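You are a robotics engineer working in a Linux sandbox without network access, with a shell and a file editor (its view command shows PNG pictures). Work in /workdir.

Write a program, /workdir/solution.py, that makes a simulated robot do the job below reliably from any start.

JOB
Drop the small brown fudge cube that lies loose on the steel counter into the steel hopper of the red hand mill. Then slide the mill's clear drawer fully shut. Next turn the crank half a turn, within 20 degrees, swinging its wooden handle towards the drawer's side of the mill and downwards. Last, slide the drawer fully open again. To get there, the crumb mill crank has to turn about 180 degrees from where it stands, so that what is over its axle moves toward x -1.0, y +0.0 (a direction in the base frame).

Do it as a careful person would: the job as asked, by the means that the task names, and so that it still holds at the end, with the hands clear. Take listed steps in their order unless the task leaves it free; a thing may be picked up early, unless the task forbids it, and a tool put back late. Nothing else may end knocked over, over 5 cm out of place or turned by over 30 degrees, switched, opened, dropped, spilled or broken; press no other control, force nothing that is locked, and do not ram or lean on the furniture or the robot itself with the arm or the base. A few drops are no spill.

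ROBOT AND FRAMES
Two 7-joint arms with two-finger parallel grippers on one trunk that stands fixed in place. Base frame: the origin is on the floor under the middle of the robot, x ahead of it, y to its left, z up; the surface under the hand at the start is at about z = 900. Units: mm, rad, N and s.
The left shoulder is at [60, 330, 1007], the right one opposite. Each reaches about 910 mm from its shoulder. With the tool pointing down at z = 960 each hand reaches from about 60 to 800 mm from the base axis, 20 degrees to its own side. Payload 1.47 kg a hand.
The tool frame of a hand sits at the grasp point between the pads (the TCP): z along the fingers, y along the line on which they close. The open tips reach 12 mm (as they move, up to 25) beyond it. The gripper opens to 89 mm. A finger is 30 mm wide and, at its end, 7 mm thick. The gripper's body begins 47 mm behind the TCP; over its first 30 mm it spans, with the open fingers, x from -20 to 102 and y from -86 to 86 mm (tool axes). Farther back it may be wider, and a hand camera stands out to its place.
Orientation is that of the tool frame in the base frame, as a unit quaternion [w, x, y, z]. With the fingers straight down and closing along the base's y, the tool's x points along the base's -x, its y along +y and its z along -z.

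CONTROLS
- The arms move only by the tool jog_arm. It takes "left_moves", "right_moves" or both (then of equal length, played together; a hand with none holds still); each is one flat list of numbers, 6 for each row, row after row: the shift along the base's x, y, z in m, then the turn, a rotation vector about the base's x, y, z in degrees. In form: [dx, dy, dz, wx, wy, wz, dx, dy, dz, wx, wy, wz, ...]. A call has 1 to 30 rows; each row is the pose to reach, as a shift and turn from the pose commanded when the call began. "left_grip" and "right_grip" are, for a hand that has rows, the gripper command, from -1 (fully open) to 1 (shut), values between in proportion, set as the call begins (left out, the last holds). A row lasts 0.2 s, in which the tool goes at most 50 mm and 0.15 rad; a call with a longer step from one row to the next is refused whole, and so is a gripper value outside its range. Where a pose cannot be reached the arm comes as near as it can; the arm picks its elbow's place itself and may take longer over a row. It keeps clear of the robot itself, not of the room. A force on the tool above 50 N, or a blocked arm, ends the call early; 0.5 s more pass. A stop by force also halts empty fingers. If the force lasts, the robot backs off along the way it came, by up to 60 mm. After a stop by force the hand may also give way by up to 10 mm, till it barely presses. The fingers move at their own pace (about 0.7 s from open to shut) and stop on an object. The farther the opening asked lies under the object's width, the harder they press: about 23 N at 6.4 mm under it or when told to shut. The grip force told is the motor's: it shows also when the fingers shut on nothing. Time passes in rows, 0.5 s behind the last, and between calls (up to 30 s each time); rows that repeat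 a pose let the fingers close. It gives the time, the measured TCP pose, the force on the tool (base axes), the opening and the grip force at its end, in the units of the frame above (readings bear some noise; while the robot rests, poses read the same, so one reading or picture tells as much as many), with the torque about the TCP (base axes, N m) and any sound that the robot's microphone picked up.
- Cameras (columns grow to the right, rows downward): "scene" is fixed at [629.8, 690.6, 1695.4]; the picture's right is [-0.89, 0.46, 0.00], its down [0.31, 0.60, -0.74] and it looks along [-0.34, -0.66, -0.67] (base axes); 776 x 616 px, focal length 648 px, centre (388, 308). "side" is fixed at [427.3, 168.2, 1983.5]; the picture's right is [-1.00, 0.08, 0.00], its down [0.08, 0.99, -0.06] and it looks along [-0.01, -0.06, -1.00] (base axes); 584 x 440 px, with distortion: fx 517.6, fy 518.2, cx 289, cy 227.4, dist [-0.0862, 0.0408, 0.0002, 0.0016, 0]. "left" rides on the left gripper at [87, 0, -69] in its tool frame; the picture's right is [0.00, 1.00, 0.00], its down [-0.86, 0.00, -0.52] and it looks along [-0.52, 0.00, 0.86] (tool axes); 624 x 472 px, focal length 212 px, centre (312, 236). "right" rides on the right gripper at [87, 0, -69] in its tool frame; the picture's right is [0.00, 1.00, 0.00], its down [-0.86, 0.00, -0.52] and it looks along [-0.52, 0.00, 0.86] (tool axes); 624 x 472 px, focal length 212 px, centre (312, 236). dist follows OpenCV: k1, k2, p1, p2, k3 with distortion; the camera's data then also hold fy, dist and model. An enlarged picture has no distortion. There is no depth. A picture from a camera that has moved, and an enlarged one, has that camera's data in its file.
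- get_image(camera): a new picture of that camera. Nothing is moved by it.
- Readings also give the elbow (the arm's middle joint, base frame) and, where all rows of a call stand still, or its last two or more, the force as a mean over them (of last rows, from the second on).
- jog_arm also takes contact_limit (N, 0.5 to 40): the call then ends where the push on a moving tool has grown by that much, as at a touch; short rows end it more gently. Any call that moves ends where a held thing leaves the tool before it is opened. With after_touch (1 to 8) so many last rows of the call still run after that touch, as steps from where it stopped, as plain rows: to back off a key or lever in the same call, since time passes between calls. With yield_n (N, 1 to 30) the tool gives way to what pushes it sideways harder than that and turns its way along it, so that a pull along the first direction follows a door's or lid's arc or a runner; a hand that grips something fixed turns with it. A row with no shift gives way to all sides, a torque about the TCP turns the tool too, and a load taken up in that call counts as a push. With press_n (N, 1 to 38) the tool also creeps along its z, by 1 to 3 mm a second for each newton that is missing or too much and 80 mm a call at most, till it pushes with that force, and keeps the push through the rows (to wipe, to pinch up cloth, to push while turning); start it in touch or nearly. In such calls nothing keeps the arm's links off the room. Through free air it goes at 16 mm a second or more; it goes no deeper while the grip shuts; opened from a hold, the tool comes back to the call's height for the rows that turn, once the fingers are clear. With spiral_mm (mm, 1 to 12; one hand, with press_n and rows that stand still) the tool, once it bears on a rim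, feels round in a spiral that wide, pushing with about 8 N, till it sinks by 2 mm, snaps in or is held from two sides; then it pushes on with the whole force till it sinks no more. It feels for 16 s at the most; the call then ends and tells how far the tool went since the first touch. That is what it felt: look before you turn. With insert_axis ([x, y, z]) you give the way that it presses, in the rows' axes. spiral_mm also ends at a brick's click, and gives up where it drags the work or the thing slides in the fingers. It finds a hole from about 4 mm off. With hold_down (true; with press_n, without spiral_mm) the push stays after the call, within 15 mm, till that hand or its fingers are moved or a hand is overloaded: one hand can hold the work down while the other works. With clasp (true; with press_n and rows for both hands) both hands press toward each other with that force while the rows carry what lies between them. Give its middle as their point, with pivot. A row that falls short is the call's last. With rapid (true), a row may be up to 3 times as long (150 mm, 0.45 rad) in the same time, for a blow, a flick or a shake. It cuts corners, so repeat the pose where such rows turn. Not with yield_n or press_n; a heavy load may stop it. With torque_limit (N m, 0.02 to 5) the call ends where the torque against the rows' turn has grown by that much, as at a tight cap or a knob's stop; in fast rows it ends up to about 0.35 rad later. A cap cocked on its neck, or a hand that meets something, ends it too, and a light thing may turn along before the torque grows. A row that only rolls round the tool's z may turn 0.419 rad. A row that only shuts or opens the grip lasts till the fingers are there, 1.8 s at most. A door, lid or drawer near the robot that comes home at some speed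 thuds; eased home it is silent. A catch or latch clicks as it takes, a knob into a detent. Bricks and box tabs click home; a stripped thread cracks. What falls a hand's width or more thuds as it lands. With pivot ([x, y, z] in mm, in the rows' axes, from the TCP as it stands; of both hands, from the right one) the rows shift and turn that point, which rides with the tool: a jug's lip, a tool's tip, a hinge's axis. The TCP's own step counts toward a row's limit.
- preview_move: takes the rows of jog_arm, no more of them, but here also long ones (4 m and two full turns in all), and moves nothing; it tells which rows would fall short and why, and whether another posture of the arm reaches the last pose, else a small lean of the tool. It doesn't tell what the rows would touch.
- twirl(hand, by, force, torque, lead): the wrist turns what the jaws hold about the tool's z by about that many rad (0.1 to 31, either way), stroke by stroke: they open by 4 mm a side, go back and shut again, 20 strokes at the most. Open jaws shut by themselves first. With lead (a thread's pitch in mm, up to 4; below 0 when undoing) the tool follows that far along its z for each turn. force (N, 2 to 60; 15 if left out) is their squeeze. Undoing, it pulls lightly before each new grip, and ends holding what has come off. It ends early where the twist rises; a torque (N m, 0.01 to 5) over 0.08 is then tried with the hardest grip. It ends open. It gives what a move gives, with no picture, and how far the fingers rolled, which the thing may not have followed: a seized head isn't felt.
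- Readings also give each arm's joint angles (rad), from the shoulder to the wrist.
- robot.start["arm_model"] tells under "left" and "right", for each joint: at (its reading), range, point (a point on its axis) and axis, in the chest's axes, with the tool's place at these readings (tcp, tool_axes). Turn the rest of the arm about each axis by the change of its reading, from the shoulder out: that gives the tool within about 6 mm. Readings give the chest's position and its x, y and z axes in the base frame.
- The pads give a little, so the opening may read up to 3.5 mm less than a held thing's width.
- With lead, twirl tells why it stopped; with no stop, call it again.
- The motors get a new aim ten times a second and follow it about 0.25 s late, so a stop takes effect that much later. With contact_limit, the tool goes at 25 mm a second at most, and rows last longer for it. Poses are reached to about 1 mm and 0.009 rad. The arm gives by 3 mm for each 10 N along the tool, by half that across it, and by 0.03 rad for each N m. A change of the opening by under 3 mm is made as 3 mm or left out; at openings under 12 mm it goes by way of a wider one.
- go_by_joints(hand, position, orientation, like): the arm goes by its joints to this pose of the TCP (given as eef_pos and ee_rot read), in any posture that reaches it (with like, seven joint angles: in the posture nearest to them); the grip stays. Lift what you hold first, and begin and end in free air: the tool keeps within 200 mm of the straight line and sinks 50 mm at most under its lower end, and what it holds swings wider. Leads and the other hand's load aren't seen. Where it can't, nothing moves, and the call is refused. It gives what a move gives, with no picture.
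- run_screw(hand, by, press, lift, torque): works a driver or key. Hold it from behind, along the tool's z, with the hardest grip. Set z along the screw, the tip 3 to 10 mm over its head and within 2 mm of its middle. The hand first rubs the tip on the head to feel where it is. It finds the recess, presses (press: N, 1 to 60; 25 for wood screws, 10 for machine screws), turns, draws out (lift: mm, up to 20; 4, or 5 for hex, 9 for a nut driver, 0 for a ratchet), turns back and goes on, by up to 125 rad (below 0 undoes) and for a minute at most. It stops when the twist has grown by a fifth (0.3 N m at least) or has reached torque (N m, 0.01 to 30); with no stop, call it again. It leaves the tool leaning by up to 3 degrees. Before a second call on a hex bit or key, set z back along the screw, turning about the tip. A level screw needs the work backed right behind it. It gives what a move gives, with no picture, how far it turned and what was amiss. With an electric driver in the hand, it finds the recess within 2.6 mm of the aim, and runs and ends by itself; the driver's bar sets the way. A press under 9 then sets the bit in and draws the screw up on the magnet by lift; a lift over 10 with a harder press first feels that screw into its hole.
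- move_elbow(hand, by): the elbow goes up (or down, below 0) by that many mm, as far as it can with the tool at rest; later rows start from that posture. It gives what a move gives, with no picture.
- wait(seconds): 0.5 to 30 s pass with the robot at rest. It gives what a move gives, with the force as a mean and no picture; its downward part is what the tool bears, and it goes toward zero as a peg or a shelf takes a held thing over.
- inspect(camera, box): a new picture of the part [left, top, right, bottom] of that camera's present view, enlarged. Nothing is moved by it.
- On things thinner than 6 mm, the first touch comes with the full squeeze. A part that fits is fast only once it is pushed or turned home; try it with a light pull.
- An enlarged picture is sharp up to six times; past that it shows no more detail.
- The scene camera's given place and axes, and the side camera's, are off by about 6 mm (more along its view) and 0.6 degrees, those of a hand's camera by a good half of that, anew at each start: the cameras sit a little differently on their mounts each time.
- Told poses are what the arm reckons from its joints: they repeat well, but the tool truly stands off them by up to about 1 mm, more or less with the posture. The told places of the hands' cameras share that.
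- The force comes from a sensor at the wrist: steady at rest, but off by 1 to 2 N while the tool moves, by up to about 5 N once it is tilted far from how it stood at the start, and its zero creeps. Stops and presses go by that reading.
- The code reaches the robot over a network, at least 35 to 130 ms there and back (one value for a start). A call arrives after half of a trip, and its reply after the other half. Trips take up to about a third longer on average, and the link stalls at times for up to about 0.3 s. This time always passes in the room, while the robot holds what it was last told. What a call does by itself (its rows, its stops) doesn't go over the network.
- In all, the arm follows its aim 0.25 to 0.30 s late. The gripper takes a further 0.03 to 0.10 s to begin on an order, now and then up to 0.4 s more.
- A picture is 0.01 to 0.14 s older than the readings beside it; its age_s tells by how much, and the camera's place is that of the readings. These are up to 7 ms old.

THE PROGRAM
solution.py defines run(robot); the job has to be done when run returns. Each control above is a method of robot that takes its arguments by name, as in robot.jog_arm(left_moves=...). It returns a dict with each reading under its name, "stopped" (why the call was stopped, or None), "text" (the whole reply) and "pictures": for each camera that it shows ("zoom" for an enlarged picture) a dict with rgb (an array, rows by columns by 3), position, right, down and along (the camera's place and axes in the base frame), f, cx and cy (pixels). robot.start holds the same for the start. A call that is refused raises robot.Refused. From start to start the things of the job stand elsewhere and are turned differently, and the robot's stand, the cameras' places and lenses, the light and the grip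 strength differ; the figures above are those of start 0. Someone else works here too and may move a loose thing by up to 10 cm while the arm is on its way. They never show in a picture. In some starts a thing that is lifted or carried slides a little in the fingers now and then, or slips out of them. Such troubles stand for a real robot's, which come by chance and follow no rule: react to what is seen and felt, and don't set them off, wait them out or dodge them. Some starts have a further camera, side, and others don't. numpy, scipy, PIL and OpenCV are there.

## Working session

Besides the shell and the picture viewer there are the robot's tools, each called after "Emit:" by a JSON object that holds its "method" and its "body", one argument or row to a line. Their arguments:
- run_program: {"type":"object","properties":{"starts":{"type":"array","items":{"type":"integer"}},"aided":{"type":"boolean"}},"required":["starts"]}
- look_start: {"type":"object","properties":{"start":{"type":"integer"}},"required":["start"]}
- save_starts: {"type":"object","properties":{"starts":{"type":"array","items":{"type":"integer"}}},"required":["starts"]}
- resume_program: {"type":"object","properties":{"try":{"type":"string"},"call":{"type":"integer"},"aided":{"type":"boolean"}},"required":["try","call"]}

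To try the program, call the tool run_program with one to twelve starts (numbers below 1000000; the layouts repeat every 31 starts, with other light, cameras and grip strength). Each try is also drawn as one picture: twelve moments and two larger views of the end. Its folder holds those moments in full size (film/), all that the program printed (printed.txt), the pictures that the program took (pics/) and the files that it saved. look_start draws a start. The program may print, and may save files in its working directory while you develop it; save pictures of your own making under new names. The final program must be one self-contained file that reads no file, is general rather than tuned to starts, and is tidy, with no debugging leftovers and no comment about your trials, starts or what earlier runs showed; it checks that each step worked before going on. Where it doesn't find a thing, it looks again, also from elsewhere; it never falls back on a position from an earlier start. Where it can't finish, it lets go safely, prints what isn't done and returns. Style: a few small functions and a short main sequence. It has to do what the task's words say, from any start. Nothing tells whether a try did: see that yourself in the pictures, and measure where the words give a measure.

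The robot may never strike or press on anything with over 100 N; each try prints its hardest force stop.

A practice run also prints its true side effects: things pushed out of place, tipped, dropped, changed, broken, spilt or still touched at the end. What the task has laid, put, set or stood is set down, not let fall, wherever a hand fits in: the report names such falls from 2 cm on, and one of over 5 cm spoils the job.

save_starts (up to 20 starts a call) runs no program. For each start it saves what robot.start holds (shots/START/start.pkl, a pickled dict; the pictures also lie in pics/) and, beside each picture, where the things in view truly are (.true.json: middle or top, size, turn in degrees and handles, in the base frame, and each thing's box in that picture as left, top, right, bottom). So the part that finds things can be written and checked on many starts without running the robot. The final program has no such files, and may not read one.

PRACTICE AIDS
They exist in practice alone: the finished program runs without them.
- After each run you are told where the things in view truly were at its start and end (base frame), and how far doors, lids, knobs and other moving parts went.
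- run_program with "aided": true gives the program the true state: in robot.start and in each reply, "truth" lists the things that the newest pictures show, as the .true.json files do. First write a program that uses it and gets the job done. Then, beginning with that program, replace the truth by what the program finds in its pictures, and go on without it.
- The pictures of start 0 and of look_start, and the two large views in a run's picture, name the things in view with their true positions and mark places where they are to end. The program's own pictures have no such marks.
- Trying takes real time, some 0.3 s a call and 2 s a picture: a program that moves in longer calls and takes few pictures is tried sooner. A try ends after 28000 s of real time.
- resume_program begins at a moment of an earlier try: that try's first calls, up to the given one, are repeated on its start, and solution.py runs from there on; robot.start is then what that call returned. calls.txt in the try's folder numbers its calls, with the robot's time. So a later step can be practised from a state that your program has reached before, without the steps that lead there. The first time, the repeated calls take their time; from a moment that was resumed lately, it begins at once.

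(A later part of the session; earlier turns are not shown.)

Emit:
{"method": "run_program", "body": {
  "starts": [1,2,4,5,7,10,12,14]
}}

```text
start 1: the program ran to its end; ended at 159 s after 80 calls; force stops 0; side effects: none; picture: runs/012_start1/film.png
truly, at the start (base frame, mm): fudge piece middle [386.0, 200.0, 908.0], turned -116.0 degrees; crumb mill hopper top [580.0, 20.0, 1065.0], turned -90.0 degrees; crumb mill drawer middle [476.0, 20.0, 939.0], slid to 90.0 (shut 0.0, open 90.0); crumb mill crank middle [580.0, 6.0, 1036.0], turned to 0.0 degrees (shut 0.0, open 360.0); crumb mill middle [580.0, 20.0, 1017.0], turned -90.0 degrees
truly, at the end (base frame, mm): fudge piece middle [561.0, 30.0, 1070.0], turned 41.0 degrees; crumb mill hopper top [580.0, 20.0, 1065.0], turned -90.0 degrees; crumb mill drawer middle [477.0, 20.0, 939.0], slid to 89.7 (shut 0.0, open 90.0); crumb mill crank middle [580.0, 6.0, 1024.0], turned to 181.7 degrees (shut 0.0, open 360.0); juice beaker middle [478.0, -350.0, 937.0], turned 180.0 degrees; induction plate heat dial middle [539.0, 340.0, 937.0], turned to 210.0 degrees (shut 210.0, open 0.0)
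truly, parts that move: crumb mill drawer slides from 0 (shut) to 90 (open) mm: 90 at the start, -0 to 90 on the way, 89.7 at the end; crumb mill crank turns from 0 (shut) to 360 (open) degrees: 0 at the start, 0 to 181.7 on the way, 181.7 at the end; induction plate heat dial turns from 210 (shut) to 0 (open) degrees: 210 at the start, 210 to 210 on the way, 210 at the end; sugar cupboard door turns from 0 (shut) to 110 (open) degrees: 0 at the start, 0 to 0 on the way, 0 at the end; citrus press lever turns from 80 (shut) to 0 (open) degrees: 80 at the start, 80 to 80 on the way, 80 at the end; whisk drawer slides from 0 (shut) to 595 (open) mm: 0 at the start, 0 to 0 on the way, 0 at the end
 8.1] w 0.0 19.5 q [-0.04 -0.01  0.21  2.12  0.86  0.94 -1.98] 
turn_crank: the right arm was stopped on its way
   r 117.5 [ 508.2 -292.3 1184.3] F [0.1, -0.1, -0.1] w 0.0 19.3 q [-0.23 -0.13 -0.05  1.72  0.7   1.61 -1.92] 
   r 119.2 [ 299.7 -330.  1300.2] F [-0.1, 0.1, 0.1] w 0.0 19.4 q [ 0.02 -0.45 -0.01  1.44 -0.01  2.15 -1.56] 
   r 121.8 [ 340.   -42.5 1140.4] F [-0.5, 0.0, -0.1] w 0.0 19.2 q [ 0.02 -0.73  0.69  2.17  0.14  1.14 -0.95] 
mill [[0.37, 585.7, 16.11, 902.24, 0.46], [-0.01, 592.75, 7.14, 902.78, -7.14], [-0.14, 571.03, 6.55, 884.76, -16.08]]
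   r 124.2 [ 492.  -192.3 1210.5] F [-0.7, 0.4, -0.2] w 0.0 19.2 q [-0.1  -0.44  0.36  1.93  0.03  1.12 -1.32] 
crank 0.83 162
   r 126.3 [ 521.2 -180.4 1063.8] F [-0.3, 0.0, 0.1] w 0.0 19.5 q [ 0.06 -0.14 -0.03  2.08  0.77  1.15 -1.92] 
   r 130.3 [ 531.2 -128.1 1004.1] F [0.1, -0.2, 0.0] w 0.0 19.4 q [ 0.13 -0.05  0.04  2.15  0.86  0.95 -1.96] 
   r 133.5 [ 550.7 -128.5  989. ] F [0.2, 0.0, -0.2] w 0.0 19.7 q [ 0.13  0.03  0.04  2.1   0.87  0.93 -1.99] 
   r 134.7 [ 536.8 -199.7 1071.2] F [0.1, -0.1, -0.3] w 0.0 19.1 q [ 0.04 -0.1  -0.06  2.01  0.76  1.2  -1.94] 
   r 137.3 [ 493.  -192.1 1210.3] F [-0.2, -0.1, 0.0] w 0.0 19.6 q [-0.04 -0.44  0.32  1.94 -0.    1.12 -1.29] 
crank 0.83 182
   r 139.7 [ 340.8  -42.8 1140. ] F [-0.3, 0.0, -0.3] w 0.0 19.5 q [ 0.08 -0.7   0.65  2.18  0.09  1.13 -0.9 ] 
mill [[0.37, 585.7, 16.23, 902.28, 0.56], [-0.01, 592.56, 7.23, 902.93, -7.11], [-0.18, 560.57, -31.78, 903.51, -46.74]]
   r 141.4 [443.6  15.3 989. ] F [-0.3, -0.3, -0.4] w 24.7 0.1 q [-0.46 -0.42  1.26  2.33 -0.22  0.48 -0.54] 
   r 144.0 [472.7  15.5 953.6] F [-0.5, -0.3, -0.1] w 24.7 0.1 q [-0.78 -0.4   1.54  2.32 -0.29  0.35 -0.48] 
   r 148.1 [389.8  14.8 954. ] F [-0.2, -0.1, -0.2] w 24.7 0.1 q [-0.3  -0.52  1.23  2.48 -0.19  0.43 -0.43] 
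   r 152.4 [377.1  14.2 954.5] F [0.5, -0.1, 0.8] w 25.2 0.5 q [-0.24 -0.54  1.19  2.5  -0.17  0.45 -0.43] stopped in row 19 (right hand): the force on the tool changed by as much as was asked; the
drawer miss 0.1 True
   r 153.6 [381.6  14.5 954.5] F [-0.3, -0.2, -0.3] w 24.7 0.2 q [-0.26 -0.53  1.2   2.49 -0.18  0.44 -0.43] 
   r 155.2 [ 337.3   14.1 1007.6] F [0.0, -0.3, -0.4] w 24.7 0.1 q [ 0.03 -0.65  0.99  2.47 -0.08  0.65 -0.5 ] 
   r 157.1 [ 184.6   12.1 1189.8] F [0.2, -0.4, -1.0] w 24.7 0.0 q [ 0.3  -0.86  0.8   2.03  0.    1.37 -0.56] 
   r 159.0 [ 299.9 -331.  1300.1] F [-0.1, 0.1, -0.4] w 24.7 0.2 q [ 0.02 -0.45 -0.02  1.44 -0.    2.15 -1.56] 
Done.

start 2: the program ran to its end; ended at 118 s after 52 calls; force stops 0; side effects: none; picture: runs/012_start2/film.png
truly, at the start (base frame, mm): fudge piece middle [507.0, 70.0, 908.0], turned 50.0 degrees; crumb mill hopper top [480.0, -80.0, 1065.0], turned -90.0 degrees; crumb mill drawer middle [376.0, -80.0, 939.0], slid to 90.0 (shut 0.0, open 90.0); crumb mill crank middle [480.0, -94.0, 1036.0], turned to 0.0 degrees (shut 0.0, open 360.0); crumb mill middle [480.0, -80.0, 1017.0], turned -90.0 degrees; induction plate heat dial middle [439.0, 240.0, 937.0], turned to 210.0 degrees (shut 210.0, open 0.0)
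truly, at the end (base frame, mm): fudge piece middle [461.0, -84.0, 1070.0], turned -36.0 degrees; crumb mill hopper top [480.0, -80.0, 1065.0], turned -90.0 degrees; crumb mill drawer middle [376.0, -80.0, 939.0], slid to 90.0 (shut 0.0, open 90.0); crumb mill crank middle [480.0, -94.0, 1024.0], turned to 180.4 degrees (shut 0.0, open 360.0); juice beaker middle [378.0, -450.0, 937.0], turned 180.0 degrees; induction plate heat dial middle [439.0, 240.0, 937.0], turned to 210.0 degrees (shut 210.0, open 0.0); crumb mill middle [480.0, -80.0, 1017.0], turned -90.0 degrees; citrus press lever middle [615.0, -640.0, 1280.0], turned to 80.0 degrees (shut 80.0, open 0.0)
truly, parts that move: crumb mill drawer slides from 0 (shut) to 90 (open) mm: 90 at the start, -0 to 90 on the way, 90 at the end; crumb mill crank turns from 0 (shut) to 360 (open) degrees: 0 at the start, 0 to 180.4 on the way, 180.4 at the end; induction plate heat dial turns from 210 (shut) to 0 (open) degrees: 210 at the start, 210 to 210 on the way, 210 at the end; citrus press lever turns from 80 (shut) to 0 (open) degrees: 80 at the start, 80 to 80 on the way, 80 at the end; whisk drawer slides from 0 (shut) to 595 (open) mm: 0 at the start, 0 to 0 on the way, 0 at the end
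 2.82  0.37  0.48 -0.87] 
   r 65.2 [ 295.4  -81.5 1002. ] F [0.4, 0.5, 0.2] w 24.9 0.1 q [ 0.19 -1.11  0.87  2.77  0.33  0.78 -0.86] 
   r 67.6 [ 235.7 -138.4 1139.7] F [-0.1, 0.5, 0.2] w 24.9 0.0 q [ 0.2  -1.2   0.47  2.41  0.2   1.4  -1.06] 
mill [[0.35, 481.64, -83.27, 900.7, -0.2], [-0.01, 488.68, -92.56, 901.09, -8.01], [-0.05, 450.26, -61.04, 903.03, 22.42]]
   r 70.1 [ 386.3 -289.9 1210.5] F [0.1, 0.3, -0.1] w 24.9 0.0 q [ 0.1  -0.83  0.04  2.2  -0.04  1.25 -1.43] 
crank 0.73 0
   r 72.4 [ 502.4 -278.5 1172.6] F [0.4, -0.4, -0.5] w 0.0 20.4 q [ 0.35 -0.21 -0.52  1.82  0.61  1.48 -1.83] 
   r 76.4 [ 513.1 -227.4 1111.7] F [0.3, -0.3, -0.4] w 0.0 20.2 q [ 0.39 -0.21 -0.43  2.    0.65  1.26 -1.85] 
   r 83.1 [ 418.8 -227.  1088.4] F [3.7, -0.9, 1.2] w 0.0 20.3 q [ 0.32 -0.56 -0.34  2.35  0.55  1.19 -1.79] 
   r 89.7 [ 438.9 -226.6  993.2] F [-1.0, -0.3, 2.8] w 0.0 20.4 q [ 0.35 -0.4  -0.39  2.48  0.67  1.   -2.01] 
   r 92.1 [ 448.1 -227.1  988.4] F [0.7, -0.4, -0.4] w 0.0 20.5 q [ 0.36 -0.37 -0.4   2.47  0.69  0.99 -2.03] 
   r 93.3 [ 432.6 -298.  1070.4] F [0.6, -0.5, -0.5] w 0.0 20.3 q [ 0.26 -0.46 -0.49  2.29  0.53  1.28 -1.96] 
   r 95.9 [ 385.9 -288.6 1210.5] F [0.9, 0.1, 0.0] w 0.0 20.8 q [ 0.08 -0.83  0.06  2.21 -0.02  1.25 -1.44] 
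crank 0.73 182
   r 98.1 [ 236.2 -139.3 1139.5] F [0.3, 0.0, 0.1] w 0.0 20.5 q [ 0.19 -1.21  0.47  2.42  0.2   1.4  -1.07] 
mill [[0.35, 481.41, -83.0, 900.48, -0.31], [-0.0, 487.83, -91.93, 901.44, -7.95], [-0.0, 487.88, -91.95, 901.41, -7.96]]
   r 100.0 [343.5 -82.2 988.1] F [-0.1, 0.1, -0.1] w 24.9 0.2 q [ 0.03 -0.96  0.91  2.75  0.34  0.6  -0.93] 
   r 102.6 [372.3 -81.8 954.4] F [0.4, 0.7, 0.0] w 24.9 0.1 q [-0.09 -0.82  1.02  2.77  0.35  0.41 -0.94] 
   r 106.6 [289.  -81.9 954.4] F [0.0, 0.5, -0.3] w 24.9 0.1 q [ 0.22 -1.09  1.    2.86  0.41  0.67 -0.81] 
   r 111.1 [276.5 -81.4 954.6] F [0.9, 0.2, 1.0] w 25.3 0.6 q [ 0.26 -1.13  1.    2.87  0.41  0.71 -0.78] stopped in row 19 (right hand): the force on the tool changed by as much as was asked; the
drawer miss 0.0 True
   r 112.3 [281.2 -82.4 954. ] F [0.4, 0.3, 0.0] w 24.9 0.1 q [ 0.24 -1.11  0.99  2.87  0.41  0.7  -0.79] 
   r 113.9 [ 235.9  -81.8 1008.5] F [-0.1, 0.5, -0.3] w 24.9 0.0 q [ 0.36 -1.26  0.86  2.76  0.33  0.99 -0.77] 
   r 115.9 [  84.   -81.1 1189.1] F [0.4, 0.3, -0.2] w 24.9 0.1 q [ 0.36 -1.3   0.68  2.11  0.18  1.67 -0.72] 
   r 117.7 [ 299.7 -330.6 1300. ] F [-0.1, 0.2, 0.1] w 24.9 0.0 q [ 0.02 -0.45 -0.01  1.44 -0.    2.15 -1.57] 
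Done.

start 4: the program ran to its end; ended at 119 s after 52 calls; force stops 0; side effects: none; picture: runs/012_start4/film.png
truly, at the start (base frame, mm): fudge piece middle [492.0, 460.0, 908.0], turned 126.0 degrees; crumb mill hopper top [580.0, 120.0, 1065.0], turned -90.0 degrees; crumb mill drawer middle [476.0, 120.0, 939.0], slid to 90.0 (shut 0.0, open 90.0); crumb mill crank middle [580.0, 107.0, 1036.0], turned to 0.0 degrees (shut 0.0, open 360.0); juice beaker middle [478.0, -250.0, 937.0], turned -180.0 degrees; citrus press lever middle [715.0, -440.0, 1280.0], turned to 80.0 degrees (shut 80.0, open 0.0)
truly, at the end (base frame, mm): fudge piece middle [566.0, 118.0, 1070.0], turned 180.0 degrees; crumb mill hopper top [580.0, 120.0, 1065.0], turned -90.0 degrees; crumb mill drawer middle [477.0, 120.0, 939.0], slid to 89.7 (shut 0.0, open 90.0); crumb mill crank middle [580.0, 107.0, 1024.0], turned to 179.2 degrees (shut 0.0, open 360.0); juice beaker middle [478.0, -250.0, 937.0], turned -180.0 degrees; citrus press lever middle [715.0, -440.0, 1280.0], turned to 80.0 degrees (shut 80.0, open 0.0); induction plate heat dial middle [539.0, 440.0, 937.0], turned to 210.0 degrees (shut 210.0, open 0.0)
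truly, parts that move: crumb mill drawer slides from 0 (shut) to 90 (open) mm: 90 at the start, -0 to 90 on the way, 89.7 at the end; crumb mill crank turns from 0 (shut) to 360 (open) degrees: 0 at the start, 0 to 179.2 on the way, 179.2 at the end; citrus press lever turns from 80 (shut) to 0 (open) degrees: 80 at the start, 80 to 80 on the way, 80 at the end; induction plate heat dial turns from 210 (shut) to 0 (open) degrees: 210 at the start, 210 to 210 on the way, 210 at the end; whisk drawer slides from 0 (shut) to 595 (open) mm: 0 at the start, 0 to 0 on the way, 0 at the end
9 0.0 q [-0.98 -0.6   1.87  2.04 -0.06  0.52 -0.47] 
   r 62.3 [ 395.7  122.1 1001.4] F [-0.5, -0.1, -0.1] w 24.9 0.1 q [-0.7  -0.53  1.65  2.04 -0.12  0.68 -0.43] 
   r 64.6 [ 336.6   65.  1140.2] F [-0.5, 0.0, -0.2] w 24.9 0.0 q [-0.13 -0.47  1.03  1.89 -0.01  1.16 -0.65] 
mill [[0.33, 582.79, 121.15, 897.78, 0.14], [-0.08, 551.57, 143.07, 900.0, 22.67]]
   r 67.1 [ 487.9  -86.7 1209.2] F [-0.6, -0.6, 0.1] w 24.9 0.1 q [-0.18 -0.33  0.66  1.78 -0.05  1.16 -1.06] 
crank 0.8 0
   r 69.9 [ 603.5  -73.5 1172.2] F [-0.1, -0.1, 0.1] w 0.0 17.7 q [-0.18  0.18  0.46  1.47  0.6   1.22 -1.51] 
   r 74.7 [ 615.1  -23.6 1112. ] F [-0.5, 0.1, -0.2] w 0.0 17.7 q [-0.09  0.26  0.49  1.55  0.56  1.02 -1.5 ] 
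   r 81.3 [ 521.2  -24.8 1088.6] F [3.2, 0.0, 1.1] w 0.0 17.8 q [-0.12 -0.07  0.49  1.97  0.79  0.95 -1.63] 
   r 88.0 [540.7 -23.3 994. ] F [-1.3, -0.5, 3.4] w 0.0 17.3 q [-0.08  0.09  0.5   2.06  0.84  0.74 -1.79] 
   r 90.4 [549.3 -23.7 988.2] F [-0.2, -0.3, 0.2] w 0.0 17.6 q [-0.08  0.13  0.5   2.03  0.83  0.73 -1.79] 
   r 91.6 [ 534.5  -94.2 1070.9] F [-0.5, 0.5, -0.7] w 0.0 18.0 q [-0.18 -0.08  0.4   2.01  0.81  1.03 -1.78] 
   r 94.8 [ 487.5  -86.1 1209.5] F [-0.6, 0.0, -0.4] w 0.0 17.9 q [-0.3  -0.37  0.74  1.79  0.02  1.15 -1.11] 
crank 0.8 178
   r 97.0 [ 337.1   63.2 1139.4] F [-0.1, -0.3, -0.2] w 0.0 17.8 q [-0.25 -0.56  1.08  1.89  0.12  1.17 -0.74] 
mill [[0.32, 582.03, 121.93, 897.78, 0.05], [-0.01, 530.71, 151.01, 902.31, 34.32], [-0.11, 550.5, 144.07, 900.04, 22.81]]
   r 99.5 [443.1 122.2 988.9] F [-0.4, 0.0, 0.1] w 24.9 0.0 q [-0.91 -0.62  1.75  1.99  0.06  0.61 -0.6 ] 
   r 102.2 [471.7 122.2 954.4] F [-0.3, -0.3, -0.2] w 24.9 0.1 q [-1.07 -0.66  1.88  1.97  0.1   0.52 -0.63] 
   r 106.2 [388.1 121.8 954.4] F [-0.1, -0.3, -0.4] w 24.9 0.1 q [-0.72 -0.66  1.7   2.12  0.07  0.57 -0.5 ] 
   r 110.6 [377.  122.1 955.4] F [0.3, -0.5, 1.2] w 25.2 0.9 q [-0.68 -0.66  1.67  2.13  0.07  0.58 -0.48] stopped in row 19 (right hand): the force on the tool changed by as much as was asked; the
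drawer miss -0.5 True
   r 111.9 [381.4 121.7 953.3] F [-1.0, -0.8, -0.1] w 24.9 0.2 q [-0.7  -0.66  1.69  2.12  0.07  0.59 -0.49] 
   r 113.5 [ 337.1  121.  1007.1] F [-0.5, -0.1, -0.2] w 24.9 0.2 q [-0.46 -0.65  1.49  2.1   0.04  0.76 -0.47] 
   r 116.1 [ 184.6  121.5 1189.3] F [-0.4, -0.1, -0.3] w 24.9 0.1 q [-0.12 -0.7   1.21  1.67  0.03  1.41 -0.46] 
   r 119.1 [ 300.3 -329.4 1300.1] F [0.0, -0.3, 0.1] w 24.9 0.0 q [ 0.02 -0.45 -0.01  1.44 -0.    2.15 -1.56] 
Done.

start 5: the program ran to its end; ended at 195 s after 111 calls; force stops 0; side effects: none; picture: runs/012_start5/film.png
truly, at the start (base frame, mm): fudge piece middle [726.0, 283.0, 908.0], turned -24.0 degrees; crumb mill drawer middle [476.0, 120.0, 939.0], slid to 90.0 (shut 0.0, open 90.0); crumb mill crank middle [580.0, 106.0, 1036.0], turned to 0.0 degrees (shut 0.0, open 360.0)
truly, at the end (base frame, mm): fudge piece middle [562.0, 129.0, 1071.0], turned 0.0 degrees; crumb mill hopper top [580.0, 120.0, 1065.0], turned -90.0 degrees; crumb mill drawer middle [476.0, 120.0, 939.0], slid to 90.0 (shut 0.0, open 90.0); crumb mill crank middle [580.0, 106.0, 1024.0], turned to 179.2 degrees (shut 0.0, open 360.0); juice beaker middle [478.0, -250.0, 937.0], turned 180.0 degrees; citrus press lever middle [715.0, -440.0, 1280.0], turned to 80.0 degrees (shut 80.0, open 0.0); induction plate heat dial middle [539.0, 440.0, 937.0], turned to 210.0 degrees (shut 210.0, open 0.0)
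truly, parts that move: crumb mill drawer slides from 0 (shut) to 90 (open) mm: 90 at the start, -0 to 90 on the way, 90 at the end; crumb mill crank turns from 0 (shut) to 360 (open) degrees: 0 at the start, 0 to 179.2 on the way, 179.2 at the end; induction plate heat dial turns from 210 (shut) to 0 (open) degrees: 210 at the start, 210 to 210 on the way, 210 at the end; citrus press lever turns from 80 (shut) to 0 (open) degrees: 80 at the start, 80 to 80 on the way, 80 at the end; whisk drawer slides from 0 (shut) to 595 (open) mm: 0 at the start, 0 to 0 on the way, 0 at the end
-0.05  0.51 -0.49] 
   r 143.8 [ 395.2  121.4 1001.8] F [0.1, -0.1, 0.3] w 24.9 0.0 q [-0.68 -0.53  1.63  2.06 -0.1   0.66 -0.45] 
   r 146.0 [ 335.8   64.2 1140.2] F [-0.6, -0.3, -0.1] w 24.9 0.0 q [-0.15 -0.49  1.03  1.9   0.01  1.16 -0.68] 
mill [[0.35, 581.28, 124.05, 901.81, 0.58], [-0.01, 587.89, 115.0, 902.7, -7.23], [-0.01, 588.0, 115.0, 902.67, -7.21]]
   r 148.3 [ 487.7  -84.1 1210.7] F [-0.4, 0.3, 0.3] w 24.9 0.0 q [-0.21 -0.33  0.68  1.78 -0.03  1.15 -1.08] 
crank 0.81 0
   r 150.4 [ 604.   -72.2 1172. ] F [0.4, 0.0, -0.3] w 0.0 19.1 q [-0.21  0.19  0.49  1.46  0.58  1.22 -1.51] 
   r 154.4 [ 613.7  -20.3 1111.5] F [0.1, -0.2, 0.1] w 0.0 19.8 q [-0.12  0.27  0.52  1.55  0.55  1.02 -1.5 ] 
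   r 161.0 [ 520.6  -22.4 1088.4] F [3.9, 0.6, 1.1] w 0.0 19.0 q [-0.14 -0.07  0.53  1.96  0.78  0.95 -1.64] 
   r 167.5 [540.2 -21.2 993.9] F [-1.7, 0.0, 3.5] w 0.0 19.6 q [-0.11  0.09  0.54  2.05  0.83  0.74 -1.79] 
   r 169.9 [548.9 -21.8 987.8] F [0.0, 0.0, 0.1] w 0.0 20.0 q [-0.1   0.13  0.53  2.03  0.82  0.73 -1.79] 
   r 171.1 [ 534.7  -91.6 1070.8] F [0.1, 0.0, -0.2] w 0.0 19.7 q [-0.21 -0.08  0.43  2.    0.81  1.04 -1.79] 
   r 173.6 [ 488.1  -84.4 1210.3] F [-0.4, 0.3, -0.1] w 0.0 19.5 q [-0.32 -0.37  0.76  1.78  0.03  1.15 -1.12] 
crank 0.82 180
   r 175.7 [ 336.8   63.3 1140.7] F [0.2, 0.0, 0.1] w 0.0 19.3 q [-0.26 -0.58  1.08  1.89  0.13  1.17 -0.77] 
mill [[0.37, 581.09, 124.4, 901.56, 0.71], [-0.01, 587.37, 115.56, 902.77, -7.04], [-0.15, 565.81, 114.43, 884.73, -16.01]]
   r 177.4 [442.6 122.7 988.4] F [0.1, 0.3, 0.4] w 24.9 0.0 q [-0.9  -0.63  1.74  1.99  0.08  0.61 -0.63] 
   r 179.8 [472.1 122.8 953.7] F [-0.1, 0.0, 0.0] w 24.9 0.1 q [-1.07 -0.67  1.88  1.97  0.12  0.52 -0.66] 
   r 183.7 [388.4 121.4 954. ] F [-0.1, -0.2, 0.0] w 24.9 0.0 q [-0.72 -0.67  1.69  2.12  0.09  0.57 -0.53] 
   r 188.3 [376.4 121.1 955. ] F [1.2, 0.0, 1.1] w 25.3 1.0 q [-0.67 -0.67  1.66  2.14  0.09  0.58 -0.51] stopped in row 20 (right hand): the force on the tool changed by as much as was asked; the
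drawer miss -0.5 True
   r 189.5 [381.2 122.5 953.4] F [-0.1, 0.2, 0.3] w 24.9 0.1 q [-0.7  -0.67  1.68  2.13  0.09  0.57 -0.52] 
   r 191.1 [ 336.1  121.6 1007.2] F [-0.1, 0.0, -0.1] w 24.9 0.1 q [-0.45 -0.66  1.48  2.11  0.06  0.74 -0.5 ] 
   r 193.0 [ 183.3  119.5 1190. ] F [-0.4, 0.1, -0.2] w 24.9 0.1 q [-0.11 -0.73  1.17  1.7   0.06  1.38 -0.49] 
   r 195.1 [ 300.1 -330.4 1300.1] F [-0.3, 0.2, -0.3] w 24.9 0.1 q [-0.   -0.45  0.    1.44  0.    2.15 -1.57] 
Done.

start 7: the program ran to its end; ended at 67 s after 47 calls; force stops 0; side effects: none; picture: runs/012_start7/film.png
truly, at the start (base frame, mm): fudge piece middle [735.0, -100.0, 908.0], turned 87.0 degrees; crumb mill hopper top [730.0, -230.0, 1065.0], turned -90.0 degrees; crumb mill drawer middle [626.0, -230.0, 939.0], slid to 90.0 (shut 0.0, open 90.0); crumb mill crank middle [730.0, -244.0, 1036.0], turned to 0.0 degrees (shut 0.0, open 360.0)
truly, at the end (base frame, mm): fudge piece middle [735.0, -100.0, 908.0], turned 87.0 degrees; crumb mill hopper top [730.0, -230.0, 1065.0], turned -90.0 degrees; crumb mill drawer middle [626.0, -230.0, 939.0], slid to 90.0 (shut 0.0, open 90.0); crumb mill crank middle [730.0, -244.0, 1036.0], turned to 0.0 degrees (shut 0.0, open 360.0)
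truly, parts that move: crumb mill drawer slides from 0 (shut) to 90 (open) mm: 90 at the start, 90 to 90 on the way, 90 at the end; crumb mill crank turns from 0 (shut) to 360 (open) degrees: 0 at the start, 0 to 0 on the way, 0 at the end; induction plate heat dial turns from 210 (shut) to 0 (open) degrees: 210 at the start, 210 to 210 on the way, 210 at the end
-147.8, 911.0], 172, 16), (np.float64(0.64), [1160.5, -148.7, 911.0], 60, 16), (np.float64(0.61), [953.1, -212.8, 911.0], 160, 16), (np.float64(0.63), [1020.8, -213.7, 911.0], 160, 16), (np.float64(0.62), [1091.3, -214.7, 911.0], 156, 16), (np.float64(0.67), [1161.1, -218.2, 911.0], 88, 16), (np.float64(0.58), [1094.1, -282.1, 911.0], 152, 16), (np.float64(0.68), [1160.9, -286.4, 911.0], 96, 16)]
feed_hopper: no arm reaches both the cube and the hopper
   r 54.9 [ 299.4 -330.8 1300. ] F [0.1, 0.3, -0.3] w 88.8 0.1 q [ 0.02 -0.46 -0.01  1.44 -0.01  2.14 -1.57] 
   r 57.1 [ 482.8 -285.9 1140.9] F [0.0, 0.4, -0.2] w 88.8 0.1 q [ 0.04 -0.56  0.07  2.25 -0.02  0.94 -1.45] 
mill [[0.35, 727.87, -229.07, 904.25, 0.17], [0.07, 749.06, -247.62, 895.64, -10.97], [-0.0, 711.59, -215.17, 904.14, 13.92]]
   r 59.7 [ 698.1 -281.3 1190.5] F [0.1, 0.2, -0.1] w 88.8 0.1 q [ 0.03  0.6   0.08  0.62 -0.02  1.66 -0.93] 
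cubes [(np.float64(0.47), [760.6, -640.5, 908.0], 0, 22), (np.float64(0.44), [949.0, -285.6, 908.0], 40, 22), (np.float64(0.42), [946.0, -213.7, 911.0], 32, 16), (np.float64(0.92), [740.9, -103.5, 911.0], 168, 16), (np.float64(0.44), [945.8, -144.0, 911.0], 28, 16)]
cubes []
cubes [(np.float64(0.42), [1092.5, -217.6, 911.0], 172, 16), (np.float64(0.56), [1164.0, -285.4, 911.0], 168, 16), (np.float64(0.61), [1094.7, -282.8, 911.0], 160, 16), (np.float64(0.61), [1024.1, -282.6, 911.0], 164, 16), (np.float64(0.55), [955.4, -283.0, 911.0], 156, 16)]
   r 62.5 [ 736.6 -169.9 1195.6] F [0.7, -0.1, -0.5] w 88.8 0.0 q [ 0.08  0.5   0.23  0.92 -0.08  1.23 -1.62] 
cubes [(np.float64(0.93), [736.0, -99.7, 908.0], 88, 22), (np.float64(0.45), [952.1, -148.7, 911.0], 176, 16), (np.float64(0.5), [1020.0, -148.7, 911.0], 172, 16), (np.float64(0.58), [1090.1, -148.6, 911.0], 172, 16), (np.float64(0.61), [1160.0, -148.6, 911.0], 64, 16), (np.float64(0.55), [952.8, -213.5, 911.0], 164, 16), (np.float64(0.6), [1020.5, -214.3, 911.0], 172, 16), (np.float64(0.64), [1090.7, -215.5, 911.0], 156, 16), (np.float64(0.65), [1160.4, -217.9, 911.0], 80, 16), (np.float64(0.47), [951.6, -277.4, 911.0], 16, 16), (np.float64(0.58), [1021.1, -279.0, 911.0], 160, 16), (np.float64(0.67), [1092.6, -282.2, 911.0], 160, 16), (np.float64(0.65), [1160.4, -286.2, 911.0], 92, 16)]
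feed_hopper: no arm reaches both the cube and the hopper
   r 67.1 [ 299.7 -330.2 1300.2] F [0.1, 0.2, -0.4] w 88.8 0.0 q [ 0.02 -0.45 -0.01  1.44 -0.    2.15 -1.57] 
Not done: feed_hopper, shut_drawer, turn_crank, open_drawer

start 10: the program ran to its end; ended at 116 s after 52 calls; force stops 0; side effects: none; picture: runs/012_start10/film.png
truly, at the start (base frame, mm): fudge piece middle [495.0, 504.0, 908.0], turned 117.0 degrees; crumb mill hopper top [580.0, 120.0, 1065.0], turned -90.0 degrees; crumb mill drawer middle [476.0, 120.0, 939.0], slid to 90.0 (shut 0.0, open 90.0); crumb mill crank middle [580.0, 107.0, 1036.0], turned to 0.0 degrees (shut 0.0, open 360.0)
truly, at the end (base frame, mm): fudge piece middle [604.0, 120.0, 1071.0], turned 87.0 degrees; crumb mill hopper top [580.0, 120.0, 1065.0], turned -90.0 degrees; crumb mill drawer middle [476.0, 120.0, 939.0], slid to 90.0 (shut 0.0, open 90.0); crumb mill crank middle [580.0, 107.0, 1024.0], turned to 175.8 degrees (shut 0.0, open 360.0); juice beaker middle [478.0, -250.0, 937.0], turned -180.0 degrees; citrus press lever middle [715.0, -440.0, 1280.0], turned to 80.0 degrees (shut 80.0, open 0.0); induction plate heat dial middle [539.0, 440.0, 937.0], turned to 210.0 degrees (shut 210.0, open 0.0)
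truly, parts that move: crumb mill drawer slides from 0 (shut) to 90 (open) mm: 90 at the start, -0 to 90 on the way, 90 at the end; crumb mill crank turns from 0 (shut) to 360 (open) degrees: 0 at the start, 0 to 175.8 on the way, 175.8 at the end; induction plate heat dial turns from 210 (shut) to 0 (open) degrees: 210 at the start, 210 to 210 on the way, 210 at the end; citrus press lever turns from 80 (shut) to 0 (open) degrees: 80 at the start, 80 to 80 on the way, 80 at the end; whisk drawer slides from 0 (shut) to 595 (open) mm: 0 at the start, 0 to 0 on the way, 0 at the end
0.6   1.85  2.05 -0.04  0.52 -0.48] 
   r 63.2 [ 395.1  119.2 1000.9] F [2.4, 0.0, -0.1] w 24.8 0.1 q [-0.68 -0.54  1.63  2.06 -0.1   0.67 -0.44] 
   r 65.5 [ 334.2   62.1 1139.3] F [1.6, 0.1, -0.5] w 24.8 0.0 q [-0.15 -0.5   1.04  1.9   0.01  1.17 -0.67] 
mill [[0.36, 579.43, 119.74, 901.19, 0.11], [-0.0, 586.02, 110.58, 902.19, -7.79], [-0.02, 547.93, 141.79, 903.19, 23.12]]
   r 68.1 [ 484.6  -88.5 1210.3] F [1.3, 0.5, -0.4] w 24.8 0.1 q [-0.21 -0.35  0.67  1.79 -0.02  1.16 -1.09] 
crank 0.85 -2
   r 70.3 [ 602.9  -77.5 1170.2] F [0.9, 0.8, -0.2] w 0.0 22.3 q [-0.2   0.17  0.47  1.49  0.6   1.21 -1.52] 
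   r 74.4 [ 613.6  -25.1 1109.6] F [1.0, 1.0, 0.4] w 0.0 22.8 q [-0.11  0.25  0.5   1.57  0.56  1.01 -1.51] 
   r 81.0 [ 518.9  -26.4 1089.9] F [4.6, 1.4, 1.7] w 0.0 23.2 q [-0.13 -0.08  0.5   1.97  0.78  0.95 -1.63] 
   r 87.7 [535.3 -25.1 993.5] F [-0.8, 0.5, 1.8] w 0.0 23.0 q [-0.09  0.07  0.51  2.08  0.84  0.74 -1.79] 
   r 90.2 [543.7 -25.7 987.8] F [0.6, 0.9, 0.1] w 0.0 22.4 q [-0.09  0.1   0.51  2.06  0.83  0.73 -1.79] 
   r 91.4 [ 528.5  -96.1 1071.3] F [1.0, 0.5, 0.3] w 0.0 23.5 q [-0.18 -0.11  0.4   2.03  0.82  1.04 -1.78] 
   r 93.9 [ 484.3  -88.4 1209.7] F [1.3, -0.1, -0.4] w 0.0 22.3 q [-0.31 -0.39  0.74  1.8   0.04  1.15 -1.12] 
crank 0.79 178
   r 96.2 [ 334.9   60.9 1139.1] F [1.5, 0.2, -0.3] w 0.0 22.4 q [-0.25 -0.59  1.07  1.9   0.14  1.17 -0.76] 
mill [[0.35, 579.2, 119.9, 900.8, 0.04], [-0.01, 585.95, 110.62, 901.49, -7.81], [-0.01, 548.63, 141.58, 901.94, 23.04]]
   r 98.2 [443.  118.5 987.9] F [2.2, 0.6, 0.0] w 24.8 0.1 q [-0.89 -0.64  1.73  2.    0.09  0.61 -0.62] 
   r 100.8 [472.  119.  953.6] F [2.0, 0.3, 0.0] w 24.8 0.1 q [-1.06 -0.68  1.86  1.98  0.13  0.52 -0.64] 
   r 104.9 [388.2 118.5 953.5] F [2.2, 0.0, 0.0] w 24.8 0.1 q [-0.71 -0.68  1.68  2.13  0.1   0.57 -0.52] 
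   r 109.2 [377.3 118.5 954.4] F [2.7, -0.2, 1.3] w 25.2 0.2 q [-0.67 -0.68  1.66  2.14  0.1   0.58 -0.5 ] stopped in row 19 (right hand): the force on the tool changed by as much as was asked; the
drawer miss -1.2 True
   r 110.4 [381.8 120.1 953. ] F [2.1, -0.1, 0.1] w 24.8 0.2 q [-0.69 -0.68  1.67  2.14  0.1   0.57 -0.51] 
   r 112.0 [ 337.2  120.1 1007.4] F [1.9, -0.1, -0.1] w 24.8 0.0 q [-0.45 -0.67  1.48  2.12  0.07  0.74 -0.49] 
   r 114.1 [ 183.2  120.  1190.1] F [1.8, 0.0, -0.1] w 24.8 0.0 q [-0.12 -0.73  1.18  1.68  0.06  1.4  -0.49] 
   r 116.2 [ 299.9 -330.7 1299.7] F [0.1, -0.4, -0.4] w 24.8 0.1 q [ 0.02 -0.45 -0.01  1.44 -0.    2.15 -1.57] 
Done.

start 12: the program ran to its end; ended at 115 s after 52 calls; force stops 0; side effects: none; picture: runs/012_start12/film.png
truly, at the start (base frame, mm): fudge piece middle [584.0, 161.0, 908.0], turned -51.0 degrees; crumb mill hopper top [580.0, 20.0, 1065.0], turned -90.0 degrees; crumb mill drawer middle [476.0, 20.0, 939.0], slid to 90.0 (shut 0.0, open 90.0); crumb mill crank middle [580.0, 6.0, 1036.0], turned to 0.0 degrees (shut 0.0, open 360.0)
truly, at the end (base frame, mm): fudge piece middle [566.0, 35.0, 1070.0], turned 0.0 degrees; crumb mill hopper top [580.0, 20.0, 1065.0], turned -90.0 degrees; crumb mill drawer middle [476.0, 20.0, 939.0], slid to 89.9 (shut 0.0, open 90.0); crumb mill crank middle [580.0, 6.0, 1024.0], turned to 177.9 degrees (shut 0.0, open 360.0); juice beaker middle [478.0, -350.0, 937.0], turned 180.0 degrees; induction plate heat dial middle [539.0, 340.0, 937.0], turned to 210.0 degrees (shut 210.0, open 0.0)
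truly, parts that move: crumb mill drawer slides from 0 (shut) to 90 (open) mm: 90 at the start, -0 to 90 on the way, 89.9 at the end; crumb mill crank turns from 0 (shut) to 360 (open) degrees: 0 at the start, 0 to 177.9 on the way, 177.9 at the end; induction plate heat dial turns from 210 (shut) to 0 (open) degrees: 210 at the start, 210 to 210 on the way, 210 at the end; citrus press lever turns from 80 (shut) to 0 (open) degrees: 80 at the start, 80 to 80 on the way, 80 at the end; whisk drawer slides from 0 (shut) to 595 (open) mm: 0 at the start, 0 to 0 on the way, 0 at the end
.7 [440.3  22.7 947.8] F [0.5, -0.9, -0.5] w 24.8 0.1 q [-0.66 -0.56  1.49  2.37  0.04  0.37 -0.66] 
   r 60.3 [ 395.    21.9 1001.9] F [0.6, -1.1, -0.5] w 24.8 0.0 q [-0.32 -0.64  1.2   2.38  0.08  0.56 -0.68] 
   r 62.6 [ 334.9  -35.4 1140. ] F [0.6, -0.6, -0.1] w 24.8 0.0 q [-0.01 -0.76  0.72  2.17  0.18  1.14 -0.95] 
mill [[0.36, 580.31, 23.96, 900.03, 0.34], [-0.14, 549.66, 45.49, 901.41, 23.14]]
   r 65.8 [ 485.6 -183.5 1209.5] F [0.4, -0.8, -0.2] w 24.8 0.1 q [-0.15 -0.47  0.41  1.95  0.06  1.12 -1.31] 
crank 0.83 0
   r 68.0 [ 600.6 -171.6 1173. ] F [0.5, 0.1, -0.3] w 0.0 22.6 q [-0.12  0.12  0.15  1.5   0.69  1.38 -1.69] 
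   r 72.8 [ 612.  -121.5 1111.7] F [0.6, 0.1, -1.1] w 0.0 23.0 q [-0.05  0.16  0.2   1.63  0.7   1.18 -1.7 ] 
   r 79.5 [ 519.1 -122.7 1088.2] F [4.4, 0.2, 0.6] w 0.0 22.7 q [-0.04 -0.16  0.2   2.04  0.8   1.11 -1.8 ] 
   r 86.2 [ 538.2 -121.8  993.7] F [-0.2, -0.3, 2.3] w 0.0 23.5 q [-0.02 -0.01  0.21  2.14  0.88  0.92 -1.97] 
   r 88.6 [ 547.4 -122.3  988.3] F [0.9, -0.2, -0.8] w 0.0 22.5 q [-0.02  0.02  0.2   2.11  0.87  0.91 -1.98] 
   r 89.9 [ 532.8 -192.1 1070.8] F [1.0, 0.1, -0.8] w 0.0 22.5 q [-0.11 -0.12  0.1   2.03  0.78  1.19 -1.93] 
   r 92.5 [ 485.9 -184.5 1210.1] F [0.4, -0.2, -0.1] w 0.0 22.6 q [-0.21 -0.48  0.45  1.95  0.1   1.12 -1.34] 
crank 0.86 178
   r 94.8 [ 334.2  -35.9 1139.5] F [0.6, -0.6, -0.3] w 0.0 22.9 q [-0.05 -0.78  0.74  2.17  0.22  1.15 -0.98] 
mill [[0.36, 580.23, 23.93, 900.1, 0.38], [-0.12, 549.8, 45.34, 901.33, 23.15]]
   r 96.7 [443.1  22.  988.2] F [0.1, -1.0, 0.3] w 24.8 0.1 q [-0.57 -0.58  1.37  2.32  0.1   0.47 -0.75] 
   r 99.4 [472.   22.  954.1] F [0.5, -1.1, -0.4] w 24.8 0.0 q [-0.8  -0.55  1.57  2.31  0.08  0.35 -0.73] 
   r 103.4 [388.4  20.7 954. ] F [0.6, -1.1, -0.6] w 24.8 0.1 q [-0.39 -0.67  1.34  2.46  0.16  0.44 -0.68] 
   r 107.6 [376.8  21.6 955.1] F [1.6, -1.3, 0.6] w 25.1 1.3 q [-0.35 -0.69  1.32  2.48  0.17  0.46 -0.66] stopped in row 18 (right hand): the force on the tool changed by as much as was asked; the
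drawer miss -0.2 True
   r 108.9 [381.2  22.2 953.1] F [0.5, -1.0, -0.3] w 24.8 0.1 q [-0.37 -0.68  1.34  2.47  0.16  0.45 -0.66] 
   r 110.5 [ 336.3   22.4 1007.2] F [1.2, -1.3, -0.2] w 24.8 0.1 q [-0.12 -0.78  1.12  2.44  0.18  0.67 -0.68] 
   r 112.5 [ 183.3   21.2 1190.3] F [0.6, -1.3, 0.1] w 24.8 0.1 q [ 0.13 -0.97  0.85  2.    0.16  1.38 -0.68] 
   r 115.2 [ 299.9 -329.3 1299.8] F [0.4, -0.1, 0.1] w 24.8 0.0 q [ 0.03 -0.45 -0.01  1.44 -0.01  2.15 -1.56] 
Done.

start 14: the program ran to its end; ended at 132 s after 82 calls; force stops 0; side effects: none; picture: runs/012_start14/film.png
truly, at the start (base frame, mm): fudge piece middle [503.0, 228.0, 908.0], turned -107.0 degrees; crumb mill hopper top [530.0, 20.0, 1065.0], turned -90.0 degrees; crumb mill drawer middle [426.0, 20.0, 939.0], slid to 90.0 (shut 0.0, open 90.0); crumb mill crank middle [530.0, 6.0, 1036.0], turned to 0.0 degrees (shut 0.0, open 360.0); crumb mill middle [530.0, 20.0, 1017.0], turned -90.0 degrees
truly, at the end (base frame, mm): fudge piece middle [503.0, 228.0, 908.0], turned -107.0 degrees; crumb mill hopper top [530.0, 20.0, 1065.0], turned -90.0 degrees; crumb mill drawer middle [426.0, 20.0, 939.0], slid to 90.0 (shut 0.0, open 90.0); crumb mill crank middle [530.0, 6.0, 1036.0], turned to 0.0 degrees (shut 0.0, open 360.0); juice beaker middle [428.0, -350.0, 937.0], turned 180.0 degrees; induction plate heat dial middle [489.0, 340.0, 937.0], turned to 210.0 degrees (shut 210.0, open 0.0); citrus press lever middle [665.0, -540.0, 1280.0], turned to 80.0 degrees (shut 80.0, open 0.0)
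truly, parts that move: crumb mill drawer slides from 0 (shut) to 90 (open) mm: 90 at the start, 90 to 90 on the way, 90 at the end; crumb mill crank turns from 0 (shut) to 360 (open) degrees: 0 at the start, 0 to 0 on the way, 0 at the end; induction plate heat dial turns from 210 (shut) to 0 (open) degrees: 210 at the start, 210 to 210 on the way, 210 at the end; citrus press lever turns from 80 (shut) to 0 (open) degrees: 80 at the start, 80 to 80 on the way, 80 at the end
0.92), [503.9, 228.7, 911.0], 72, 16)]
   l 99.9 [504.3 228.6 977.8] F [0.0, 0.0, -0.2] w 37.5 0.0 q [ 0.02 -0.05  0.2   2.07  0.01  1.13 -0.1 ] 
   l 103.0 [504.3 227.8 930.8] F [-0.2, -0.3, -0.1] w 37.2 0.0 q [ 0.02 -0.    0.2   2.15  0.    0.99 -0.09] stopped in row 11 (left hand): the force on the tool changed by as much as was asked; the 
feed_hopper: the left arm was stopped on its way
   l 104.9 [ 504.4  228.7 1189.8] F [0.1, 0.0, -0.6] w 37.5 0.0 q [ 0.03  0.01  0.2   1.38 -0.    1.75 -0.09] 
   l 107.3 [ 299.8  330.7 1300.5] F [-0.2, 0.1, -0.2] w 37.5 0.1 q [ 0.03 -0.45 -0.02  1.44 -0.    2.15 -1.56] 
   r 109.9 [ 280.1  -35.7 1140. ] F [-0.3, -0.2, -0.5] w 88.7 0.0 q [ 0.03 -0.91  0.72  2.2   0.25  1.25 -0.94] 
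mill [[0.35, 525.19, 21.56, 902.9, 0.05], [0.03, 545.59, 3.1, 895.1, -11.52], [-0.0, 511.06, 34.28, 902.05, 12.79]]
   r 111.1 [ 251.2  -35.5 1190.4] F [-0.2, -0.4, -0.5] w 88.7 0.0 q [ 0.05 -0.91  0.68  2.05  0.22  1.41 -0.92] 
   r 112.9 [ 300.  -330.2 1299.9] F [-0.1, 0.3, 0.1] w 88.7 0.0 q [ 0.02 -0.45 -0.01  1.44 -0.    2.15 -1.57] 
   l 115.7 [ 518.5   82.  1190.3] F [0.0, 0.3, -0.2] w 37.5 0.0 q [ 0.26  0.31  0.35  1.   -0.11  1.84 -0.9 ] 
cubes [(np.float64(0.92), [499.3, 230.8, 911.0], 164, 16), (np.float64(0.4), [932.4, 39.8, 911.0], 96, 16)]
cubes [(np.float64(0.52), [749.9, -32.7, 911.0], 0, 16), (np.float64(0.42), [950.2, 36.7, 908.0], 40, 22), (np.float64(0.55), [967.0, 97.1, 908.0], 48, 22)]
cubes []
   l 118.2 [ 513.5  290.6 1191.5] F [0.1, 0.1, -0.5] w 37.5 0.2 q [-0.08  0.01  0.17  1.37 -0.    1.75 -1.71] 
cubes [(np.float64(0.93), [503.9, 229.1, 908.0], 72, 22)]
grasp left [503.9 229.1 927. ] [-0.  0. -1.] [ 0.95 -0.31 -0.  ]
   l 123.2 [ 503.8  228.5 1011.4] F [-0.1, 0.0, -0.4] w 37.5 0.0 q [ 0.01 -0.07  0.21  1.99  0.01  1.23 -0.1 ] 
cubes [(np.float64(0.93), [503.7, 228.2, 911.0], 72, 16)]
   l 124.3 [504.3 227.2 977.2] F [-0.1, -0.1, 0.0] w 37.5 0.1 q [ 0.01 -0.05  0.22  2.06  0.01  1.13 -0.09] 
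   l 127.4 [504.5 226.8 929.1] F [-0.5, -0.5, 0.3] w 37.5 0.1 q [ 0.02  0.    0.22  2.15 -0.01  0.99 -0.08] stopped in row 11 (left hand): the force on the tool changed by as much as was asked; the 
feed_hopper: the left arm was stopped on its way
   l 129.4 [ 505.3  225.7 1190.4] F [0.0, 0.2, -0.4] w 37.5 0.2 q [ 0.03  0.02  0.21  1.36 -0.01  1.76 -0.08] 
   l 131.8 [ 299.8  330.3 1300. ] F [-0.1, 0.1, -0.4] w 37.5 0.0 q [ 0.03 -0.45 -0.02  1.44 -0.    2.15 -1.56] 
Not done: feed_hopper, shut_drawer, turn_crank, open_drawer
```

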